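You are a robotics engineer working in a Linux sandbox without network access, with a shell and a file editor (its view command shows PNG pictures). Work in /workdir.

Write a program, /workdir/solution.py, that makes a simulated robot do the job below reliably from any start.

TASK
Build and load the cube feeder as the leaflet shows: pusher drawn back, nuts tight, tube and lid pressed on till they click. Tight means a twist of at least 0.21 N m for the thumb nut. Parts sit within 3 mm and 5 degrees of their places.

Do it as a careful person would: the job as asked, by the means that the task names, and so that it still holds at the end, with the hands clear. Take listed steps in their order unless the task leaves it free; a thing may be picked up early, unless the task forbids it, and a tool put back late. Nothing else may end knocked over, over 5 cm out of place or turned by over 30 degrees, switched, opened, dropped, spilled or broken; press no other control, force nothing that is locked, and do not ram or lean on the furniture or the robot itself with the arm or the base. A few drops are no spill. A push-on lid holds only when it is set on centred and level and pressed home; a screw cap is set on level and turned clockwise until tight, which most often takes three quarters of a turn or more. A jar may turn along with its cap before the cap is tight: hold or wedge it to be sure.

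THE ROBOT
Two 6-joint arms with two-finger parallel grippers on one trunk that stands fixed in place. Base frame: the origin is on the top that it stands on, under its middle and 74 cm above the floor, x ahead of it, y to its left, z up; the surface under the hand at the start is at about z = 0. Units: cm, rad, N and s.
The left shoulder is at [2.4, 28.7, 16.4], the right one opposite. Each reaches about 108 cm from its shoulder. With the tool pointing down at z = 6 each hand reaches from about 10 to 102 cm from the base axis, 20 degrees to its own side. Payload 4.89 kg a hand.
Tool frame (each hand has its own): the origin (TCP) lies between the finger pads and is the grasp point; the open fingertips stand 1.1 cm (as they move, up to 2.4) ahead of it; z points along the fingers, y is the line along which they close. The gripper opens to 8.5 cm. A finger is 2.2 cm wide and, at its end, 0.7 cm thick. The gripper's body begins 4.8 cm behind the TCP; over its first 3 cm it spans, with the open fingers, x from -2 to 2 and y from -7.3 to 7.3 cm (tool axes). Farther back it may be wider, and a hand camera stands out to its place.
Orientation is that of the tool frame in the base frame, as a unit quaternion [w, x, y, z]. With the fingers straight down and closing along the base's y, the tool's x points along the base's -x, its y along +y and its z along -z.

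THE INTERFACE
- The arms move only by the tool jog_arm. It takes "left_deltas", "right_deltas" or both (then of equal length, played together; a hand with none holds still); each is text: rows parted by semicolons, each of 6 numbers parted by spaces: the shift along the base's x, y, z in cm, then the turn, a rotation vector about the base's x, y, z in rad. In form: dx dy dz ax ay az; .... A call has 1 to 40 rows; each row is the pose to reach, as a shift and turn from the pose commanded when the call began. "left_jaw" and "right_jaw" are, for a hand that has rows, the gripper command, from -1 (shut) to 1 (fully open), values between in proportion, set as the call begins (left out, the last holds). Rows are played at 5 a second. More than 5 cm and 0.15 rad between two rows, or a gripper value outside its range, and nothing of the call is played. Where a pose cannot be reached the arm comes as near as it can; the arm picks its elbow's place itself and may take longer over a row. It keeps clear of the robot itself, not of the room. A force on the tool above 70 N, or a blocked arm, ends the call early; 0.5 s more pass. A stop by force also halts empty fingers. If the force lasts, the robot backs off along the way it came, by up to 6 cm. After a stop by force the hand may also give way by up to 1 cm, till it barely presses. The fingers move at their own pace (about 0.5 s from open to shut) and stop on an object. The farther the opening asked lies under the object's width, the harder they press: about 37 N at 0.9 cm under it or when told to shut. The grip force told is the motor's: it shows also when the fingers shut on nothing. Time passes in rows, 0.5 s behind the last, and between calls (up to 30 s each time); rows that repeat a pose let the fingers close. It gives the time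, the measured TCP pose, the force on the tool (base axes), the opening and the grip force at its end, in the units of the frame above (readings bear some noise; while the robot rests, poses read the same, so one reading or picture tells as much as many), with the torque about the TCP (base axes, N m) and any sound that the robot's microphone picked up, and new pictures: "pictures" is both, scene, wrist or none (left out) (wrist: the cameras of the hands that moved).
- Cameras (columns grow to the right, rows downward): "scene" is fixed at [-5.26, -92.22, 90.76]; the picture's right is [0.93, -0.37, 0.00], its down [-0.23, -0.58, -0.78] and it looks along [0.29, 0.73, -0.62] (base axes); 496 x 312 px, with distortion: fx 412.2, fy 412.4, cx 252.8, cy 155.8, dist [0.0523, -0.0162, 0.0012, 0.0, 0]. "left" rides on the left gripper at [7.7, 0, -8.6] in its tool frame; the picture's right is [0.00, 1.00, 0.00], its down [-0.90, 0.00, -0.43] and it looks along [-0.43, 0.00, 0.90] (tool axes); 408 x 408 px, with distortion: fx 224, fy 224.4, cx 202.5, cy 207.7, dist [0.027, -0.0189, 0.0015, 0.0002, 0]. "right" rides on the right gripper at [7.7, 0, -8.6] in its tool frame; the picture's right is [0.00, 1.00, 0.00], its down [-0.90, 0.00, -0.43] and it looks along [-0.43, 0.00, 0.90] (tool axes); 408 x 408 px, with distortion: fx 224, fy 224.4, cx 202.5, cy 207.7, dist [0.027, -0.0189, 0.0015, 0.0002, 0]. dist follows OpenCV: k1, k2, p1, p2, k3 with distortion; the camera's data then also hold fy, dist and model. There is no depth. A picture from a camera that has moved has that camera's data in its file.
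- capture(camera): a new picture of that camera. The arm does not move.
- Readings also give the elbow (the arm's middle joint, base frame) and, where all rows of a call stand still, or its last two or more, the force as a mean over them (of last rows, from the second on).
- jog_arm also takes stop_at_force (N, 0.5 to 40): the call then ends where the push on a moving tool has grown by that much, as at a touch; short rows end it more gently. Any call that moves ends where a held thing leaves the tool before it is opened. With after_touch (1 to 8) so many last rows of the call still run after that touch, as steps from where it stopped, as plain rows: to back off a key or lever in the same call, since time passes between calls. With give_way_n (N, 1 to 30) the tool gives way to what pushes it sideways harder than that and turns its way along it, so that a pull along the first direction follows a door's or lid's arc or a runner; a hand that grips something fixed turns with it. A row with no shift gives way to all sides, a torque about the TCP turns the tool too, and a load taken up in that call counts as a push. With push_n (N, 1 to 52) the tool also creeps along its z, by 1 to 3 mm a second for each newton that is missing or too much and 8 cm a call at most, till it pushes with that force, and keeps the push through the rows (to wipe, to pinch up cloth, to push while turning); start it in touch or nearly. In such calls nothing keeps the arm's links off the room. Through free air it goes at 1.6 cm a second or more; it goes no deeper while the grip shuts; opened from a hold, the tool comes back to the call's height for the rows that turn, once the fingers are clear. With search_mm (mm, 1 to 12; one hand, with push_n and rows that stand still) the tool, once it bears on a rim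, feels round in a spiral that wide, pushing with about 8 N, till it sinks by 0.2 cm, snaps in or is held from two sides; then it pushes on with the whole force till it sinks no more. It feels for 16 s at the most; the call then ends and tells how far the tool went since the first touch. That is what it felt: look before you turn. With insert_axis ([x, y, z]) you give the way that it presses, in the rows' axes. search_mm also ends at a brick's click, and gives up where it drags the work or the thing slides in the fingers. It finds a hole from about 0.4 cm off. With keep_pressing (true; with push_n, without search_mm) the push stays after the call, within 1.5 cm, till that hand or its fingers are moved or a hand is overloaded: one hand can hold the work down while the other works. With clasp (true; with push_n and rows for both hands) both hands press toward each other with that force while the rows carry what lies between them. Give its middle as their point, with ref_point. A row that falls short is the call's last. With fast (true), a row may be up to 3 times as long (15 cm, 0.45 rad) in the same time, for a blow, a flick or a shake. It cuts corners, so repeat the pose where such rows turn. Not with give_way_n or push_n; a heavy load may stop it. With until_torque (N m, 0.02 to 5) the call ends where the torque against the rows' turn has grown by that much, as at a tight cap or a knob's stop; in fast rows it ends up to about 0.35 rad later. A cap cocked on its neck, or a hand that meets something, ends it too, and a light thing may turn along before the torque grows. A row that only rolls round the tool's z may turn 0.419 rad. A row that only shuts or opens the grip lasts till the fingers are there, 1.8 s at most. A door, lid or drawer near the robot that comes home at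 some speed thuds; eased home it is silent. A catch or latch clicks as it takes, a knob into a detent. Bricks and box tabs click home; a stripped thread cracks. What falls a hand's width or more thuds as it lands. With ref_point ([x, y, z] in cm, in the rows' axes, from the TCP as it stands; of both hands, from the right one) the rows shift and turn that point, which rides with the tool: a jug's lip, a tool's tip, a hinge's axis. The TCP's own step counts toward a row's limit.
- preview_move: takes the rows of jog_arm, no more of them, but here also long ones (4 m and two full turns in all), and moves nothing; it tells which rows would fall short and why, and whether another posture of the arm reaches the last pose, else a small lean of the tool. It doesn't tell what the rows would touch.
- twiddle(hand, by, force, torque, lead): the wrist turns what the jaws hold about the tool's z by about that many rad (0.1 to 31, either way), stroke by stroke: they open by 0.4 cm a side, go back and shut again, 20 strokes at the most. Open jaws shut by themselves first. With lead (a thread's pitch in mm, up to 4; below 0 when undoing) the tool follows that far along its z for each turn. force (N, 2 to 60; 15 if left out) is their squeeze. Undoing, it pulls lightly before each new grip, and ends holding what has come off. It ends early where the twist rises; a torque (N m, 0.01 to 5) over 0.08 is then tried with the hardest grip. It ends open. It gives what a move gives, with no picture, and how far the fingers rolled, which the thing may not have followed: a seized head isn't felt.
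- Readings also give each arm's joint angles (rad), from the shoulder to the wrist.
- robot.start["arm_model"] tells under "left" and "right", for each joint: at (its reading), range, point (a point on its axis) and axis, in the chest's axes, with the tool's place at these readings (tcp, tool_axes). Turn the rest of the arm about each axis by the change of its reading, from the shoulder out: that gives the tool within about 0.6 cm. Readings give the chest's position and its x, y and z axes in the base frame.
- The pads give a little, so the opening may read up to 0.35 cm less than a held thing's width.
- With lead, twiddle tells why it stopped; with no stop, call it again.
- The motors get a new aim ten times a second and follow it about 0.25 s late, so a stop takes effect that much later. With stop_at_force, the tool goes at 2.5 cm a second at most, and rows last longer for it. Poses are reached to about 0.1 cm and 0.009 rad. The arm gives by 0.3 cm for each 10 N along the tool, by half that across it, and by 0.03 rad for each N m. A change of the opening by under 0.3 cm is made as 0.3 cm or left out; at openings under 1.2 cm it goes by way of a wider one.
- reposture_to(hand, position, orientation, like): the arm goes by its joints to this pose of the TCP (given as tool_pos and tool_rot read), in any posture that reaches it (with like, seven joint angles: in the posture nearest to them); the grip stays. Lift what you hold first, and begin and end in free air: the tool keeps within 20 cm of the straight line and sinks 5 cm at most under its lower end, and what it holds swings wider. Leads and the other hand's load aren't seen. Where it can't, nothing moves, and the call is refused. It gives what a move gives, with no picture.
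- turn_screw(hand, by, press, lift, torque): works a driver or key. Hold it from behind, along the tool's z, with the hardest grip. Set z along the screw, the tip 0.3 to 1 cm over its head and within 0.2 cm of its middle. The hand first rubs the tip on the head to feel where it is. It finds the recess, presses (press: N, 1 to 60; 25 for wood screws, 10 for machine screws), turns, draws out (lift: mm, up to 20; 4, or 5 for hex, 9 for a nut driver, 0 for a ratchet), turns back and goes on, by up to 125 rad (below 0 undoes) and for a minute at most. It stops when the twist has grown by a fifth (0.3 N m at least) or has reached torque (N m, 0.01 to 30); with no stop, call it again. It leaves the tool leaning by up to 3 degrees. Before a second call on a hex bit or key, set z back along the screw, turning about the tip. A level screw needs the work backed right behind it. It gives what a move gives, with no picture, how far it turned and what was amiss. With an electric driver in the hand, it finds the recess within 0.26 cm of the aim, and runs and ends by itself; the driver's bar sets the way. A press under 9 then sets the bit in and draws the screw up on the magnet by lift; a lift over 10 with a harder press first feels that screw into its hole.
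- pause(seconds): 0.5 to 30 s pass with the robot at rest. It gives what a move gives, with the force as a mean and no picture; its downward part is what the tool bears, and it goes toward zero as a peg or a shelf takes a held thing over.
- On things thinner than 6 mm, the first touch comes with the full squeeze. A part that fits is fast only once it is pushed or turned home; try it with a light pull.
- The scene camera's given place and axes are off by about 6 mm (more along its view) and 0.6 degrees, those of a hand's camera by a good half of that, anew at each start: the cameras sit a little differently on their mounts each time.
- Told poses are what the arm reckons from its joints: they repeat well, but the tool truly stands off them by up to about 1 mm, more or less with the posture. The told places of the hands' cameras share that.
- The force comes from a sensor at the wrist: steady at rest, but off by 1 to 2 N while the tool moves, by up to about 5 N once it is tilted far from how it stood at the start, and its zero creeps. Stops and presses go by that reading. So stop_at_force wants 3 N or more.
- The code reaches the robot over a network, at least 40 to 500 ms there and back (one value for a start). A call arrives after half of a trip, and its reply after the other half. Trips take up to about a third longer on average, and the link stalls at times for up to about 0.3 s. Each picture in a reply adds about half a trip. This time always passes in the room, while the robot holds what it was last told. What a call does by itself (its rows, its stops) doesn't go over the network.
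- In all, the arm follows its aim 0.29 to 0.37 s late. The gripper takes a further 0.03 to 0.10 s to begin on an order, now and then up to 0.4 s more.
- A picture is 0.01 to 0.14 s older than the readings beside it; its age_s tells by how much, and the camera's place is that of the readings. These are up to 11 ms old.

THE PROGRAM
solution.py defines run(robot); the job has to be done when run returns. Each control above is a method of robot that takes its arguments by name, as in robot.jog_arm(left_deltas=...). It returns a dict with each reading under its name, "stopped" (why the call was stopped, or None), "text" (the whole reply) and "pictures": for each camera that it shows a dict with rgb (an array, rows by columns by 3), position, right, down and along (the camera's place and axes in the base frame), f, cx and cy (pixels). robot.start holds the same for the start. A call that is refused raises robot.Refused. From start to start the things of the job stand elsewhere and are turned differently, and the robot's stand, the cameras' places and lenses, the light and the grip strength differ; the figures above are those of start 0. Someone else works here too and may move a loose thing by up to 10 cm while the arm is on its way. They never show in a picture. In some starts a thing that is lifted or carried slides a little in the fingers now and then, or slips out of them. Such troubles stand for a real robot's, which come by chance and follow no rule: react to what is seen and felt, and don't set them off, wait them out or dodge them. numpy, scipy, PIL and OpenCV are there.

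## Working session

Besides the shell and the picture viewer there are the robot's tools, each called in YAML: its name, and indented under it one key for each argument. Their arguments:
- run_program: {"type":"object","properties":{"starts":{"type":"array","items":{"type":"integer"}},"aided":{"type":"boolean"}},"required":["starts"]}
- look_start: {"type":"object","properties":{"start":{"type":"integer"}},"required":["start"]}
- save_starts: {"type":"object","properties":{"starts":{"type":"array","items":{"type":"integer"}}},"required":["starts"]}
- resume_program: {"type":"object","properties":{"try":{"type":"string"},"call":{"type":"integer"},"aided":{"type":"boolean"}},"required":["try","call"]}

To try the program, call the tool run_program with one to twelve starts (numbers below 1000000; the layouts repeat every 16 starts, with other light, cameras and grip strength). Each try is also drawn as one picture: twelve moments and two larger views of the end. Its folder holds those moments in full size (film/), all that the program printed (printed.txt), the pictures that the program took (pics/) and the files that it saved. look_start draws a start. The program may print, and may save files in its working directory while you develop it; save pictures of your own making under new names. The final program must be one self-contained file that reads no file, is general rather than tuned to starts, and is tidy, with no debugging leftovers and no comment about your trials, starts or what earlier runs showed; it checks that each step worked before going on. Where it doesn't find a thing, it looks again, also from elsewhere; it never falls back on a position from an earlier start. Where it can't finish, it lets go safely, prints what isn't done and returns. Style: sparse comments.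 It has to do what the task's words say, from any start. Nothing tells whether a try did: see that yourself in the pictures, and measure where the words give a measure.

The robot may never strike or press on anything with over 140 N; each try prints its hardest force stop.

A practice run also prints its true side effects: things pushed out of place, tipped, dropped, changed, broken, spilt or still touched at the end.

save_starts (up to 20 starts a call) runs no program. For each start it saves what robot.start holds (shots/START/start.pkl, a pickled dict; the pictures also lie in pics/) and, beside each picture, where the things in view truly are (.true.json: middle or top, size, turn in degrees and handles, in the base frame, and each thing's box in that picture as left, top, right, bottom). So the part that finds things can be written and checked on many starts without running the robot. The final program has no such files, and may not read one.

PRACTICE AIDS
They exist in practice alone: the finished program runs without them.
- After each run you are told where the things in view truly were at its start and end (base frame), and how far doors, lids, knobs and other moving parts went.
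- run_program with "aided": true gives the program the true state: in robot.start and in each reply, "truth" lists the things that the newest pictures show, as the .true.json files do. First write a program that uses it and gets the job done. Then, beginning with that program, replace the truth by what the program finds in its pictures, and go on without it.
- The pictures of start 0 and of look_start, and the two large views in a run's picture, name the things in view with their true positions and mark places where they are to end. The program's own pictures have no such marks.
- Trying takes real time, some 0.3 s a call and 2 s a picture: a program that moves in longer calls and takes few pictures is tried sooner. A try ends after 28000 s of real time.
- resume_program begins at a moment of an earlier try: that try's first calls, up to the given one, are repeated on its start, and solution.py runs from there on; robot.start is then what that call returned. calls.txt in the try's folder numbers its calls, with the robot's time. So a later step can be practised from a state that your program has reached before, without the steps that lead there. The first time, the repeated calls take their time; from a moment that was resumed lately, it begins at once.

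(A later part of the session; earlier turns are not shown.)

```bash
cd /workdir/dev && cat p4_task.py | sed -n 470,910p
```

```text
            for grasp, R in self.transfers(arm, part, part.pose, stage, 80):
                tries[id(R)] += 1
                if tries[id(R)] <= 3 and tries.total() < 30:
                    for T in itertools.islice(self.landings(arm, part, grasp, R, spots, part.pose @ grasp.tool), 12):
                        if stage == 0 or any(self.transfers(arm, part, T, stage - 1, 10)):
                            return grasp, T
        return None

    def relocate(self, arm, part, views):
        plan = self.moving_plan(arm, part)
        if plan:
            self.pick(arm, part, plan[0], views)
            self.lift(arm)
            self.set_down(arm, plan[1])
        return bool(plan)

    def set_down(self, arm, T):
        self.travel(arm, shifted(T @ inv(arm.grip), (arm.overlap + 0.8) * UP))
        score, grip = measure_grip(arm.look(), arm.part, arm.grip)
        if score > 0.55 and norm(turn_between(arm.grip, grip)) > 0.1 and arm.solve(T @ inv(grip)) is not None:
            if self.bench.headroom(T @ inv(grip), hand_points(arm.grasp.opening)) > 0.1:
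                arm.grip = grip
                arm.move(shifted(T @ inv(grip), 1.5 * UP))
        goal = T @ inv(arm.grip)
        arm.feel(shifted(goal, -0.6 * UP), 3.5, 0.25)
        note("set down", arm.part.name, (arm.tool[:3, 3] - goal[:3, 3]).round(2))
        if arm.tool[2, 3] > goal[2, 3] + 0.7:
            self.bench.bad_spots.append(apply(T, arm.part.shape.middle))
        arm.part.pose = T
        self.release(arm)

    def drags(self, part):
        """Arms, poses with the shut fingertips on the part's top, and shifts that bring it into the open."""
        bench, hull, points = self.bench, apply(part.pose, part.shape.hull), hand_points(0)
        top = np.r_[hull[hull[:, 2] > hull[:, 2].max() - 0.3, :2].mean(0), hull[:, 2].max()]
        ways = [3 * way for way in round_axes(16)
                if all(bench.gap(hull + s * way + 0.3 * UP, part).min() > -0.15 for s in (0.7, 1.5, 3))]
        ways.sort(key=lambda way: -bench.gap(hull + way + 1.5 * UP, part).mean())
        for lean, way, heading, roll in itertools.product((0, 0.3, 0.6, 0.85), ways[:4], spins(12), spins(4)):
            R = heading @ rot_y(lean) @ DOWN @ roll
            tips = apply(R, points)
            tool = placed(R, top + 0.1 * way - tips[tips[:, 2] < tips[:, 2].min() + 0.05].mean(0))
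            poses = (shifted(tool, -0.2 * UP), shifted(tool, way - 0.2 * UP), shifted(tool, 2 * UP))
            if all(min(bench.room(T, points, part)) > 0.15 for T in poses):
                for arm in self.arms_near(top):
                    if all(self.reachable(arm, T) for T in poses):
                        yield arm, tool, way

    def dislodge(self, part):
        """Drags a part that no grasp fits away from what is in the way."""
        for arm, tool, way in itertools.islice(self.drags(part), 1):
            self.take_turn(arm)
            self.travel(arm, shifted(tool, 2 * UP), 0)
            if arm.feel(shifted(tool, -0.6 * UP), 3, 0.25):
                arm.press(3.5, 0.6)
                arm.jog(arm.line(arm.tool, shifted(arm.tool, way), stride=0.3), push_n=3.5)
            note("dragged", part.name, way.round(1), (arm.tool[:3, 3] - tool[:3, 3]).round(2), arm.force, round(np.degrees(lean_of(tool))))
            self.lift(arm)

    def put_aside(self, arm):
        part = arm.part
        R = arm.tool @ arm.grip
        R = placed(R if tilt_of(R) > 0.5 else rot_z(yaw_of(R)), np.zeros(3))
        T = next(self.landings(arm, part, arm.grasp, R, self.free_spots(arm, part, arm.tool[:3, 3]), arm.tool), None)
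        if T is None:
            raise Trouble(f"there is no room to put the {part.name} down")
        self.set_down(arm, T)


class Builder(Handler):
    """Puts each part in its place."""

    def home_of(self, part):
        chute = self.bench.base @ pose((CHUTE_X, 0, 0))
        if part.shape is PUSHER:
            return self.bench.base @ pose((PUSHER_BACK, 0, FLOOR))
        if part.shape is BRIDGE:
            return chute @ pose((0, 0, BLOCK_TOP))
        if part.shape is NUT:
            return chute @ pose((0, STUD_Y if part.name == "first nut" else -STUD_Y, DECK))
        if part.shape is TUBE:
            return self.parts["bridge"].pose @ pose((0, 0, DECK - BLOCK_TOP))
        if part.shape is LID:
            return self.parts["tube"].pose @ pose((0, 0, TUBE_HEIGHT - LID_DEPTH))
        return chute @ pose((0, 0, FLOOR + CUBE_SIZE * (ORDER.index(part.name) - ORDER.index("red cube"))))

    def place_of(self, part):
        """Where the hand brings the part, and how far above that it first comes near other parts."""
        if part.shape is PUSHER:
            return self.home_of(part) @ pose((PUSHER_ENTRY, 0, 0)), BLOCK_TOP - FLOOR
        if part.shape is CUBE:
            return self.parts["tube"].pose @ pose((0, 0, TUBE_HEIGHT - 1.3)), 1.3
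        entries = {BRIDGE: STUD_TOP - BLOCK_TOP, NUT: STUD_TOP - DECK, TUBE: SOCKET_TOP - DECK, LID: LID_DEPTH}
        return self.home_of(part), entries[part.shape]

    def fitting_plan(self, arm, part):
        """The best grasp that both takes the part where it lies and puts it in its place."""
        if tilt_of(part.pose) > 0.07:
            return None
        place, options = self.place_of(part)[0], []
        for grasp in fitting_grasps(part):
            tool = part.pose @ grasp.tool
            room = self.grasp_room(part, grasp, part.pose)
            if room > 0:
                options.append((room + 0.6 * grasp.play + 0.15 * np.cos(yaw_of(tool @ DOWN)), grasp, tool))
        for _, grasp, tool in sorted(options, key=lambda o: -o[0]):
            if not self.reachable(arm, tool):
                continue
            ends = []
            for S in (S for S in part.symmetries if S[2, 2] > 0.9):
                end = place @ S @ grasp.tool
                q = arm.solve(end)
                if q is not None and self.bench.gap(apply(shifted(end, UP), HAND_BODY), part).min() > 1:
                    ends.append((arm.roll_sign * q[-1] if part.shape is NUT else abs(yaw_of(end @ DOWN)), S, end))
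            if part.shape is NUT and len(ends) < 10:
                return None
            if ends:
                return grasp, min(ends, key=lambda e: e[0])[1]
        return None

    def lies_in_place(self, part):
        """Whether a loose part already stands in its place, though maybe not home."""
        home = self.home_of(part)
        x, y, z = apply(inv(home), part.middle) - part.shape.middle
        turn = tilt_of(part.pose) if part.shape is NUT else turn_apart(part, part.pose, home)
        return abs(x) < (5 if part.shape is PUSHER else 0.3) and abs(y) < 0.3 and z < 0.9 and turn < 0.1

    def arm_for(self, part):
        arms = self.arms_near(part.middle, -6 if part.shape in (PUSHER, BRIDGE, NUT) else 6)
        for plan in (self.fitting_plan, self.moving_plan):
            for arm in arms:
                if plan(arm, part):
                    return arm
        return arms[0]

    def fetch(self, part):
        """Brings the part to its place, after setting it straight if need be; gives the arm and its goal."""
        self.round_up(part)
        self.overlook(self.arm_for(part), part)
        self.round_up(part)
        for _ in range(5):
            arm = self.arm_for(part)
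            views = self.examine(arm, part)
            plan, in_place = self.fitting_plan(arm, part), self.lies_in_place(part)
            if plan:
                self.pick(arm, part, plan[0], views)
                if in_place:
                    return arm, shifted(arm.tool, (self.place_of(part)[0] - arm.tool @ arm.grip)[2, 3] * UP)
                self.lift(arm)
                return arm, self.line_up(arm, plan[1])
            if (in_place or not self.relocate(arm, part, views)) and self.arm_for(part) is arm and not self.make_room(part):
                break
        if not self.lies_in_place(part):
            self.dislodge(part)
        self.doubt(part)
        raise Trouble(f"the {part.name} lies where it cannot be taken")

    def make_room(self, part):
        """Moves the part's nearest loose neighbour away."""
        others = [p for p in self.loose_parts() if p is not part and p.pose is not None]
        other = min(others, key=lambda p: norm(p.middle - part.middle), default=None)
        if other is None or norm(other.middle - part.middle) > other.shape.radius + part.shape.radius + 3:
            return False
        arm = self.arm_for(other)
        return self.relocate(arm, other, self.examine(arm, other))

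    def line_up(self, arm, symmetry):
        """Brings the held part to just above its place, by a picture that shows both."""
        part = arm.part
        for _ in range(2):
            place, entry = self.place_of(part)
            self.travel(arm, shifted(place @ symmetry, (entry + max(arm.overlap + 0.3, 1.3)) * UP) @ inv(arm.grip))
            view = arm.look()
            self.check_grip(arm, view)
            held = [(part.shape, view.tool @ arm.grip)]
            if self.track_base([view], held):
                break
            self.find_base(arm)
        else:
            raise Trouble("the feeder base is not where it was")
        if part.shape in (TUBE, CUBE, LID):
            self.track(self.parts["bridge" if part.shape is TUBE else "tube"], [view], held)
        place, entry = self.place_of(part)
        goal = place @ symmetry @ inv(arm.grip)
        arm.settle(shifted(goal, (entry + 0.45) * UP), arm.grip[:3, 3])
        return goal

    def slide_in(self, arm, goal, force, slack):
        """Lowers the held part into its place, feeling for the way in if it catches."""
        arm.feel(shifted(goal, -0.3 * UP), 4, 0.25)
        note("lowered", (arm.tool[:3, 3] - goal[:3, 3]).round(2), arm.force)
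        for options in ({}, {"search_mm": 3}):
            if arm.tool[2, 3] > goal[2, 3] + slack:
                arm.press(force, **options)
                note("pressed", options, (arm.tool[:3, 3] - goal[:3, 3]).round(2), arm.force)
            if arm.tool[2, 3] > goal[2, 3] + slack and arm.force[2] < force / 2:
                arm.feel(placed(arm.tool, (*arm.tool[:2, 3], goal[2, 3] - 0.3)), 4, 0.25)
                note("lowered again", (arm.tool[:3, 3] - goal[:3, 3]).round(2), arm.force)
        if arm.tool[2, 3] > goal[2, 3] + slack or not arm.holding:
            raise Trouble(f"the {arm.part.name} did not go in")

    def seat_pusher(self, arm, goal):
        self.slide_in(arm, goal, 6, 1.0)
        if arm.tool[2, 3] > goal[2, 3] + 0.2:  # it rubs on a wall: let it sink by itself
            arm.set_width(arm.grasp.width + 0.7)
            arm.feel(goal, 4, 0.25)
            arm.set_width(0)
            note("let sink", (arm.tool[:3, 3] - goal[:3, 3]).round(2), arm.force, arm.width)
        arm.move(shifted(arm.tool, 0.07 * UP))
        for force in (3, 5):
            ahead = (inv(self.home_of(arm.part)) @ arm.tool @ arm.grip)[0, 3]
            if ahead > 0.08:
                arm.feel(shifted(arm.tool, -(ahead + 0.3) * self.bench.base[:3, 0]), force, 0.12)
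                note("drawn back", apply(inv(self.bench.base), (arm.tool @ arm.grip)[:3, 3]).round(2), arm.force)

    def seat_bridge(self, arm, goal):
        self.slide_in(arm, goal, 9, 0.3)

    def seat_nut(self, arm, goal):
        self.slide_in(arm, shifted(goal, 0.65 * UP), 5, 0.3)
        arm.roll(arm.roll_left(), push_n=3, until_torque=0.22)
        note("started", (arm.tool[:3, 3] - goal[:3, 3]).round(2), arm.force)

    def snap_in(self, arm, goal):
        arm.heard = ""
        self.slide_in(arm, goal, 9, 0.55)
        for force in (27, 34, 42):
            arm.press(force, 1.6)
            note("pressed home", (arm.tool[:3, 3] - goal[:3, 3]).round(2), arm.force)
            if "snap" in arm.heard or "click" in arm.heard:
                arm.part.fast = True
                arm.back_off(0.02 * max(arm.force[2], 0))
                return
        raise Trouble(f"the {arm.part.name} did not click")

    def seat_cube(self, arm, goal):
        if arm.feel(goal, 4, 0.25) and arm.tool[2, 3] > goal[2, 3] + 0.4:
            self.slide_in(arm, goal, 6, 0.4)

    def over_nut(self, part, turn, tips):
        """The tool on the nut's axis, its fingertips at this height over the base's foot."""
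        return shifted(self.home_of(part) @ rot_z(turn) @ DOWN, (tips - DECK + reach_of(NUT_WIDTH)) * UP)

    def run_down(self, arm, part):
        """Spins the nut with a light grip, the fingertips above the socket, till it bears."""
        point = self.over_nut(part, 0, SOCKET_TOP + 0.18)[:3, 3]
        if norm(arm.tool[:3, 3] - point) > 0.6:
            self.travel(arm, placed(DOWN, point + 2 * UP), 4.4)
            arm.move(placed(DOWN, point), stride=0.6)
        stroke, turned = 5.75, 0.0
        for _ in range(10):
            arm.roll(min(arm.roll_left() - stroke, 0), width=4.0)
            left = arm.roll_left()
            stopped = arm.roll(stroke, point - arm.tool[:3, 3], NUT_WIDTH - 0.4, until_torque=0.12)["stopped"]
            turned += left - arm.roll_left()
            note("stroke", (arm.tool[:3, 3] - point).round(2), arm.force, round(arm.twist, 2), arm.width, round(left - arm.roll_left(), 1), round(turned, 1))
            if abs(arm.width - NUT_WIDTH) > 0.25:
                arm.set_width(4.4)
                self.lose(part)
                raise Trouble(f"the {part.name} is not on its stud")
            if stopped and (turned > RUN_DOWN or left - arm.roll_left() < 1.5):
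                return

    def wrench(self, arm, part):
        """Turns the nut in small steps with a deep, hard grip beside the socket; gives the twist that it bore."""
        starts = [self.over_nut(part, side * PI / 2 + 0.2, DECK + 0.65) for side in (1, -1)]
        starts = [(arm.solve(T, 0, 0.6), T) for T in starts]
        starts = [(abs(q[-1] - arm.joints[-1]), T) for q, T in starts if q is not None]
        if not starts:
            raise Trouble(f"the {part.name} is out of reach")
        start, best = min(starts, key=lambda s: s[0])[1], 0.0
        arm.set_width(NUT_WIDTH + 0.8)
        arm.roll(arm.roll_sign * (arm.inverse(start)[-1] - arm.joints[-1]), 0.3 * UP, NUT_WIDTH + 0.8)
        for stroke in range(4):
            arm.settle(shifted(start, (0.6 if stroke == 0 else 0) * UP), tolerance=0.06)
            if stroke == 0 and arm.feel(start, 5, 0.25) and arm.tool[2, 3] > start[2, 3] + 0.2:
                raise Trouble(f"the fingers met something beside the {part.name}")
            zero, twists = arm.steady_twist(), []
            arm.set_width(0)
            while len(twists) < 6 and max(twists, default=0) < NUT_TWIST:
                arm.play([np.r_[0, 0, 0, 0.075 * arm.tool[:3, 2]]] * 2)
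                twists.append(arm.twist - zero)
            best = max(best, *twists)
            note("wrenched", round(zero, 2), np.round(twists, 2), arm.force, arm.width)
            arm.set_width(NUT_WIDTH + 0.8)
            if not 0.07 < best < NUT_TWIST:
                break
        arm.move(shifted(arm.tool, 0.6 * UP))
        return best

    def tighten(self, arm, part):
        self.take_turn(arm)
        for _ in range(3):
            self.run_down(arm, part)
            if self.wrench(arm, part) > LEAST_TWIST:
                part.fast = True
                return
        part.fitted = part.fast
        raise Trouble(f"the {part.name} does not come tight")

    def confirm(self, arm, part):
        """Sees whether the part sits in its place."""
        top = apply(self.home_of(part), part.shape.corners)[:, 2].max()
        aim = apply(part.pose, (-4, 0, 0)) if part.shape is PUSHER else part.middle
        offsets = [(-1, 4, 15), (-2, -4, 15)] if part.shape is PUSHER else CLOSE_UPS
        views = self.look_at(arm, (*aim[:2], top), offsets, (0, 1.3, -1.3)[part.failures % 3])
        self.check_base(arm, views, strict=True)
        home, blockers = self.home_of(part), self.bench.assembly(part)
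        spread = (1, 0.02, 0.01, 0.002, 0.002, 0.01) if part.shape is PUSHER else (1, 1, 0.5, 0.05, 0.05, 0.3)
        T = align(part.shape, home, views, (6, 5, 4, 3, 2, 1.5, 1.2), spread, axes=home[:3, :3], blockers=blockers)
        score, error = support(part.shape, T, views, blockers=blockers), inv(home) @ T
        share = coverage(part, home, views, self.blockers_for(part))
        turn = tilt_of(error) if part.shape is NUT else norm(turn_between(home, T))
        note("confirm", part.name, round(score, 2), round(share, 2), error[:3, 3].round(2), np.degrees([tilt_of(error), yaw_of(error)]).round(1))
        felt = part.fast and share > 0.3 and part.failures > 1  # the click or the twist outweighs a poor picture
        if not felt and (score < 0.45 or norm(error[:2, 3]) > 0.28 or abs(error[2, 3]) > 0.35 or turn > 0.08):
            if not part.fast or share < 0.1:
                self.lose(part)
                part.pose = T if score > 0.6 else None
            raise Trouble(f"the {part.name} does not sit in its place")
        self.track(part, views)

    def confirm_cube(self, arm, part):
        """Looks down the tube at how deep the cube lies."""
        views = self.look_at(arm, apply(self.parts["tube"].pose, (0, 0, TUBE_HEIGHT)), [(0, 2.2, 14), (0, -2.2, 14)])
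        self.check_base(arm, views, strict=True)
        face = shifted(self.home_of(part), CUBE_SIZE * UP)
        rim = self.parts["tube"].pose[2, 3] + TUBE_HEIGHT - face[2, 3]
        match, height = face_height(views, face, part.colour, np.arange(-1, rim + 2.8, 0.1))
        note("confirm", part.name, round(match, 2), round(height, 2))
        if match < 0.5 or height > rim + 0.3:
            self.lose(part)
            raise Trouble(f"the {part.name} is not in the tube")
        if height > 0.6:
            self.parts["pusher"].fitted = self.parts["pusher"].done = False
            raise Trouble(f"the {part.name} has stuck on its way down")
        if part.name == "red cube":
            ahead = dimple_offset(views, shifted(face, height * UP))
            part.astray = ahead is None or ahead > 0.26
            if part.astray and part.failures < 4 and self.nudge_back(part, ahead or 1.7):
                raise Trouble(f"the {part.name} had bounced toward the outlet")

    def nudge_back(self, part, ahead):
        """Pushes the lowest cube back under the tube with the shut fingertips, if the hand can get there."""
        behind_fingers = hand_points(0)[hand_points(0)[:, 2] < -1.5]
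        for lean, arm, sense in itertools.product((0.85, 0.75, 0.62), self.arms_near(part.middle), (1, -1)):
            tip = (CHUTE_X + CUBE_SIZE / 2 + 1.1 * np.cos(lean), 0, FLOOR + 0.17 + 1.1 * np.sin(lean))
            end = self.bench.base @ Grasp(tip, sense * Y_AXIS, 0, -apply(rot_y(lean), UP), 0).tool
            start = shifted(end, (ahead + 0.6) * self.bench.base[:3, 0])
            if all(min(self.bench.room(T, behind_fingers)) > 0.1 and self.reachable(arm, T) for T in (start, end)):
                self.take_turn(arm)
                self.travel(arm, start @ pose((0, 0, -4)), 0)
                if not arm.feel(start, 4):
                    arm.settle(start, (0, 0, reach_of(0)))
                    arm.feel(end, 3, 0.12)
                    note("nudged", lean, sense, (arm.tool[:3, 3] - end[:3, 3]).round(2), arm.force)
                    arm.move(start, stride=1.0)
                arm.back_off(4)
                return True
        return False

    def fit(self, part):
        if not part.fitted:
            arm, goal = self.fetch(part)
            {PUSHER: self.seat_pusher, BRIDGE: self.seat_bridge, NUT: self.seat_nut, TUBE: self.snap_in,
             CUBE: self.seat_cube, LID: self.snap_in}[part.shape](arm, goal)
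            part.pose, part.fitted, arm.part = self.home_of(part), True, None
            if part.shape is not NUT:
                self.release(arm)
        if part.shape is NUT:
            self.tighten(self.busy, part)
            self.busy.back_off(3)
        (self.confirm_cube if part.shape is CUBE else self.confirm)(self.busy, part)

    def recover(self):
        """Gets the hand free and empty after a step went wrong."""
        arm = self.busy
        if arm is None:
            return
        if arm.part is not None:
            arm.set_width(0)
            if not arm.holding:
                part, arm.part = arm.part, None
                self.lose(part, arm.tool[:3, 3])
                if part.shape is CUBE and self.bench.on_feeder(part.last_seen):
                    part.pose, part.fitted = self.home_of(part), True  # it may have fallen into the tube
        if arm.tool[2, 3] < 25:
            arm.back_off(4)
        if arm.part is not None:
            self.put_aside(arm)

    def attempt(self, step, *arguments):
        """Gives what went wrong, if anything did."""
        try:
            if self.upset:
                self.recover()
            step(*arguments)
            self.upset = None
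        except (Trouble, ValueError, cv2.error) as trouble:
            note("TROUBLE", trouble)
            self.upset = trouble
        return self.upset

    def build(self):
        if all(self.attempt(self.take_stock) for _ in range(3)):
            return
        steps = [self.parts[name] for name in ORDER]
        while not all(part.done for part in steps):
            part = next(part for part in steps if not part.done)
            if self.attempt(self.fit, part):
                part.failures += 1
                if part.failures > MOST_FAILURES:
                    return
            else:
                part.done = True
                if part.shape in (TUBE, LID):
                    self.parts["pusher"].done = False  # to be looked at once more

    def withdraw(self):
        """Leaves both hands empty and clear of the work."""
        arm = self.busy
        if arm is None:
            return
        if all(self.attempt(lambda: None) for _ in range(2)) and arm.part is not None:
            with contextlib.suppress(Trouble):
                arm.feel(placed(arm.tool, (*arm.tool[:2, 3], 0)), 4)
            with contextlib.suppress(Trouble):
                self.release(arm)
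        with contextlib.suppress(Trouble):
            self.travel(arm, arm.rest)


def run(robot):
    builder = Builder(robot)
    builder.build()
    cause = builder.upset
    builder.withdraw()
    undone = [name for name in ORDER if not builder.parts[name].done]
    if builder.parts["red cube"].astray:
        print("The red cube lies over 3 mm toward the outlet and could not be pushed back.")
    print(f"Not done: {', '.join(undone)}. Stopped because {cause}." if undone else "The feeder is built and loaded.")
```

```bash
cd /workdir/dev && cat show.py; cat off.py; cat lib.py; cat t1.py; grep -n "tube" ../runs/030_start3/log.txt | tail -30
```

```text
# show.py scale cols half run:n[:shape] ... crops around the last fit of that shape
from lib import *
S=float(sys.argv[1]); S=int(S) if S==int(S) else S; cols=int(sys.argv[2]); h=int(sys.argv[3]); ims=[]
for a in sys.argv[4:]:
    r,n,*k=a.split(':'); r=rundir(r); n=int(n); v=loadv(r,n); it=[]; crop=None
    if k:
        F=[(s,T) for name,T,vs,s in fits(r) if name==k[0] and n in vs]
        T=max(F,key=lambda f:f[0])[1]; sh=globals()[k[0]]; it=[] if 'raw' in k else [(sh,T)]
        u=np.clip(v.project(apply(T,sh.middle))[0].astype(int),h,408-h); crop=(u[0]-h,u[1]-h,u[0]+h,u[1]+h)
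    im=overlay(v,it,S if k else S*2*h/408,crop); cv2.putText(im,a[-16:],(4,16),0,.5,(255,255,255),1); ims.append(im)
save(ims,cols)
from lib import *
exec(open('/workdir/dev/p4_task.py').read())
import time
np.set_printoptions(suppress=True,precision=2,linewidth=170)
class FakeRobot:
    class Refused(Exception): pass
    def __init__(s):
        s.start=pickle.load(open(sorted(glob.glob('/workdir/shots/*/start.pkl'))[0],'rb'))
_d=open('/workdir/dev/dbg.py').read(); _pk=pickle
exec(_d[_d.index('def load_state'):_d.index('def _wrap')])
def state(run,c): 
    b=load_state(FakeRobot(),f'{rundir(run)}/c{c}.state'); return b
def states(run): return sorted(int(os.path.basename(f)[1:-6]) for f in glob.glob(rundir(run)+'/c*.state'))
import sys,pickle,glob,os
exec(open('/workdir/dev/p1_geometry.py').read()); exec(open('/workdir/dev/p2_vision.py').read()); exec(open('/workdir/dev/p3_motion.py').read())
_E={}
def loadv(run,n,fresh=False):
    side,pic,tool,width,mount,zoom,tint=pickle.load(open(f'{run}/v{n:03d}.pkl','rb'))
    e=Eye(); e.mount,e.zoom,e.tint=mount,zoom,tint
    if fresh: e=_E.setdefault((run,side),Eye())
    v=View(pic,tool,width,e); v.rgb=np.asarray(pic['rgb']); v.side=side; return v
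def fits(run):
    out=[]
    try:
        with open(f'{run}/fits.pkl','rb') as f:
            while True: out.append(pickle.load(f))
    except (EOFError,FileNotFoundError): pass
    return out
def overlay(v,items,S=3,crop=None,held=True):
    im=cv2.resize(v.rgb,None,fx=S,fy=S,interpolation=cv2.INTER_CUBIC).copy()
    cols=[(255,0,255),(0,255,0),(255,255,0),(0,255,255),(255,0,0)]
    for k,(sh,T) in enumerate(items):
        X,uv,n=visible_edges(v,sh,T,[],held)
        for p in uv: cv2.circle(im,tuple(np.round((p+.5)*S-.5).astype(int)),1,cols[k%5],-1)
    if crop: im=im[crop[1]*S:crop[3]*S,crop[0]*S:crop[2]*S]
    return im
def save(ims,cols=2,path='/workdir/m.png'):
    h=max(i.shape[0] for i in ims); w=max(i.shape[1] for i in ims); rows=(len(ims)+cols-1)//cols
    o=np.zeros((rows*h,cols*w,3),np.uint8)
    for k,i in enumerate(ims): o[k//cols*h:k//cols*h+i.shape[0],k%cols*w:k%cols*w+i.shape[1]]=i
    cv2.imwrite(path,o[...,::-1])
def rundir(a):
    return a if os.path.isdir(a) else sorted(glob.glob(f'/workdir/runs/{a}*'))[0]
note=print
from off import *
for run,c,name,nss,pt in (('027_start0',258,'second nut',((72,73),),(26.4,5.1,1.9)),('027_start0',300,'second nut',((87,88),(95,96)),(33.4,-1.9,6.5)),('027_start12',338,'yellow cube',((88,89),(93,94),(110,111),(133,134)),(40,-7,3.5)),('027_start2',390,'red cube',((100,101),),(29.9,-5.5,13.1))):
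    R=rundir(run); b=state(run,max(x for x in states(run) if x<c)); part=b.parts[name]; part.fitted=False
    for ns in nss:
        V=[loadv(R,n) for n in ns]
        for v in V: v.mark_plate(b.bench.assembly())
        part.pose=shifted(rot_z(0.3),np.array(pt)-part.shape.middle); t=time.time()
        s,T=recognise(part,V,V[0].project(pt)[0],pt[2]-part.shape.middle[2]-0.2,b.bench.bed_gap,b.blockers_for(part),10,part.pose)
        print(run,ns,round(s,2),apply(T,part.shape.middle),np.degrees([yaw_of(T),tilt_of(T)]),round(time.time()-t,1))
    part.pose=T
    if 'cube' in name:
        for arm in b.arms.values():
            print(arm.side,b.fitting_plan(arm,part),b.moving_plan(arm,part) is not None)
        rooms=sorted(((b.grasp_room(part,g,T),round(np.degrees(lean_of(T@g.tool))),g.depth,g.play) for g in handling_grasps(CUBE) if lean_of(T@g.tool)<MOST_LEAN),reverse=True)
        print(np.array(rooms[:6]), apply(inv(b.bench.base),part.middle))
        t=time.time(); d=next(b.drags(part),None); print(d and (d[0].side,np.degrees(lean_of(d[1])),d[2],apply(inv(b.bench.base),d[1][:3,3])),time.time()-t)
170:[c576 v176 1313s] sighted tube False [(0.23, [30.2, 5.9, 4.1], 80), (0.19, [27.4, 2.1, 5.1], 153)]
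171:[c581 v178 1328s] sighted tube True [(0.35, [25.9, 2.1, 4.4], 111), (0.27, [25.9, 2.2, 4.6], 109)]
172:[c591 v182 1350s] sighted tube False [(0.03, [50.8, -15.6, 3.9], 46)]
173:[c596 v184 1362s] sighted tube True [(0.46, [26.2, 2.5, 4.6], 179), (0.46, [26.1, 2.5, 4.5], 180)]
174:[c606 v188 1385s] sighted tube False [(0.19, [30.0, 33.6, 2.2], 75)]
175:[c606 v188 1385s] TROUBLE the tube is nowhere to be seen
176:[c611 v190 1399s] sighted tube False []
177:[c615 v192 1405s] sighted tube True []
178:[c625 v196 1424s] sighted tube False [(0.37, [26.2, 2.5, 4.5], 179), (0.34, [26.1, 2.4, 4.3], 178)]
179:[c630 v198 1442s] sighted tube True [(0.25, [30.9, 3.6, 3.5], 87), (0.2, [26.5, 2.1, 5.3], 110)]
180:[c640 v202 1463s] sighted tube False []
181:[c645 v204 1475s] sighted tube True [(0.28, [24.4, 2.3, 2.5], 68), (0.23, [28.8, 2.7, 5.9], 146)]
182:[c655 v208 1495s] sighted tube False [(0.36, [26.3, 2.5, 4.5], 177), (0.33, [31.4, 2.3, 4.3], 76)]
183:[c655 v208 1495s] TROUBLE the tube is nowhere to be seen
184:[c660 v210 1510s] sighted tube False []
185:[c664 v212 1516s] sighted tube True []
186:[c674 v216 1535s] sighted tube False [(0.24, [25.2, 33.6, 3.5], 180), (0.23, [30.2, 6.0, 4.0], 79)]
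187:[c679 v218 1549s] sighted tube True [(0.38, [52.6, -0.1, 5.9], 69), (0.36, [25.8, 2.2, 4.3], 110)]
188:[c689 v222 1571s] sighted tube False [(0.24, [26.5, 0.8, 2.9], 82)]
189:[c694 v224 1583s] sighted tube True [(0.46, [26.1, 2.5, 4.5], 179), (0.12, [24.5, 2.3, 2.6], 100)]
190:[c704 v228 1605s] sighted tube False [(0.35, [26.2, 2.5, 4.6], 178), (-0.36, [29.4, 32.8, 1.0], 77)]
191:[c704 v228 1605s] TROUBLE the tube is nowhere to be seen
192:[c709 v230 1620s] sighted tube False []
193:[c713 v232 1626s] sighted tube True []
194:[c723 v236 1645s] sighted tube False [(0.36, [26.2, 2.5, 4.6], 179), (-1.18, [29.0, 34.2, -0.1], 80)]
195:[c728 v238 1661s] sighted tube True [(0.35, [25.8, 2.2, 4.3], 111), (0.32, [53.0, 0.6, 6.0], 73)]
196:[c738 v242 1684s] sighted tube False [(0.09, [26.4, 4.1, 4.6], 149)]
197:[c743 v244 1696s] sighted tube True [(0.47, [26.1, 2.5, 4.5], 179), (0.03, [25.2, 0.9, 2.0], 83)]
198:[c753 v248 1718s] sighted tube False [(0.36, [26.3, 2.5, 4.5], 178), (0.29, [30.3, 32.4, 3.4], 73)]
199:[c753 v248 1718s] TROUBLE the tube is nowhere to be seen
```

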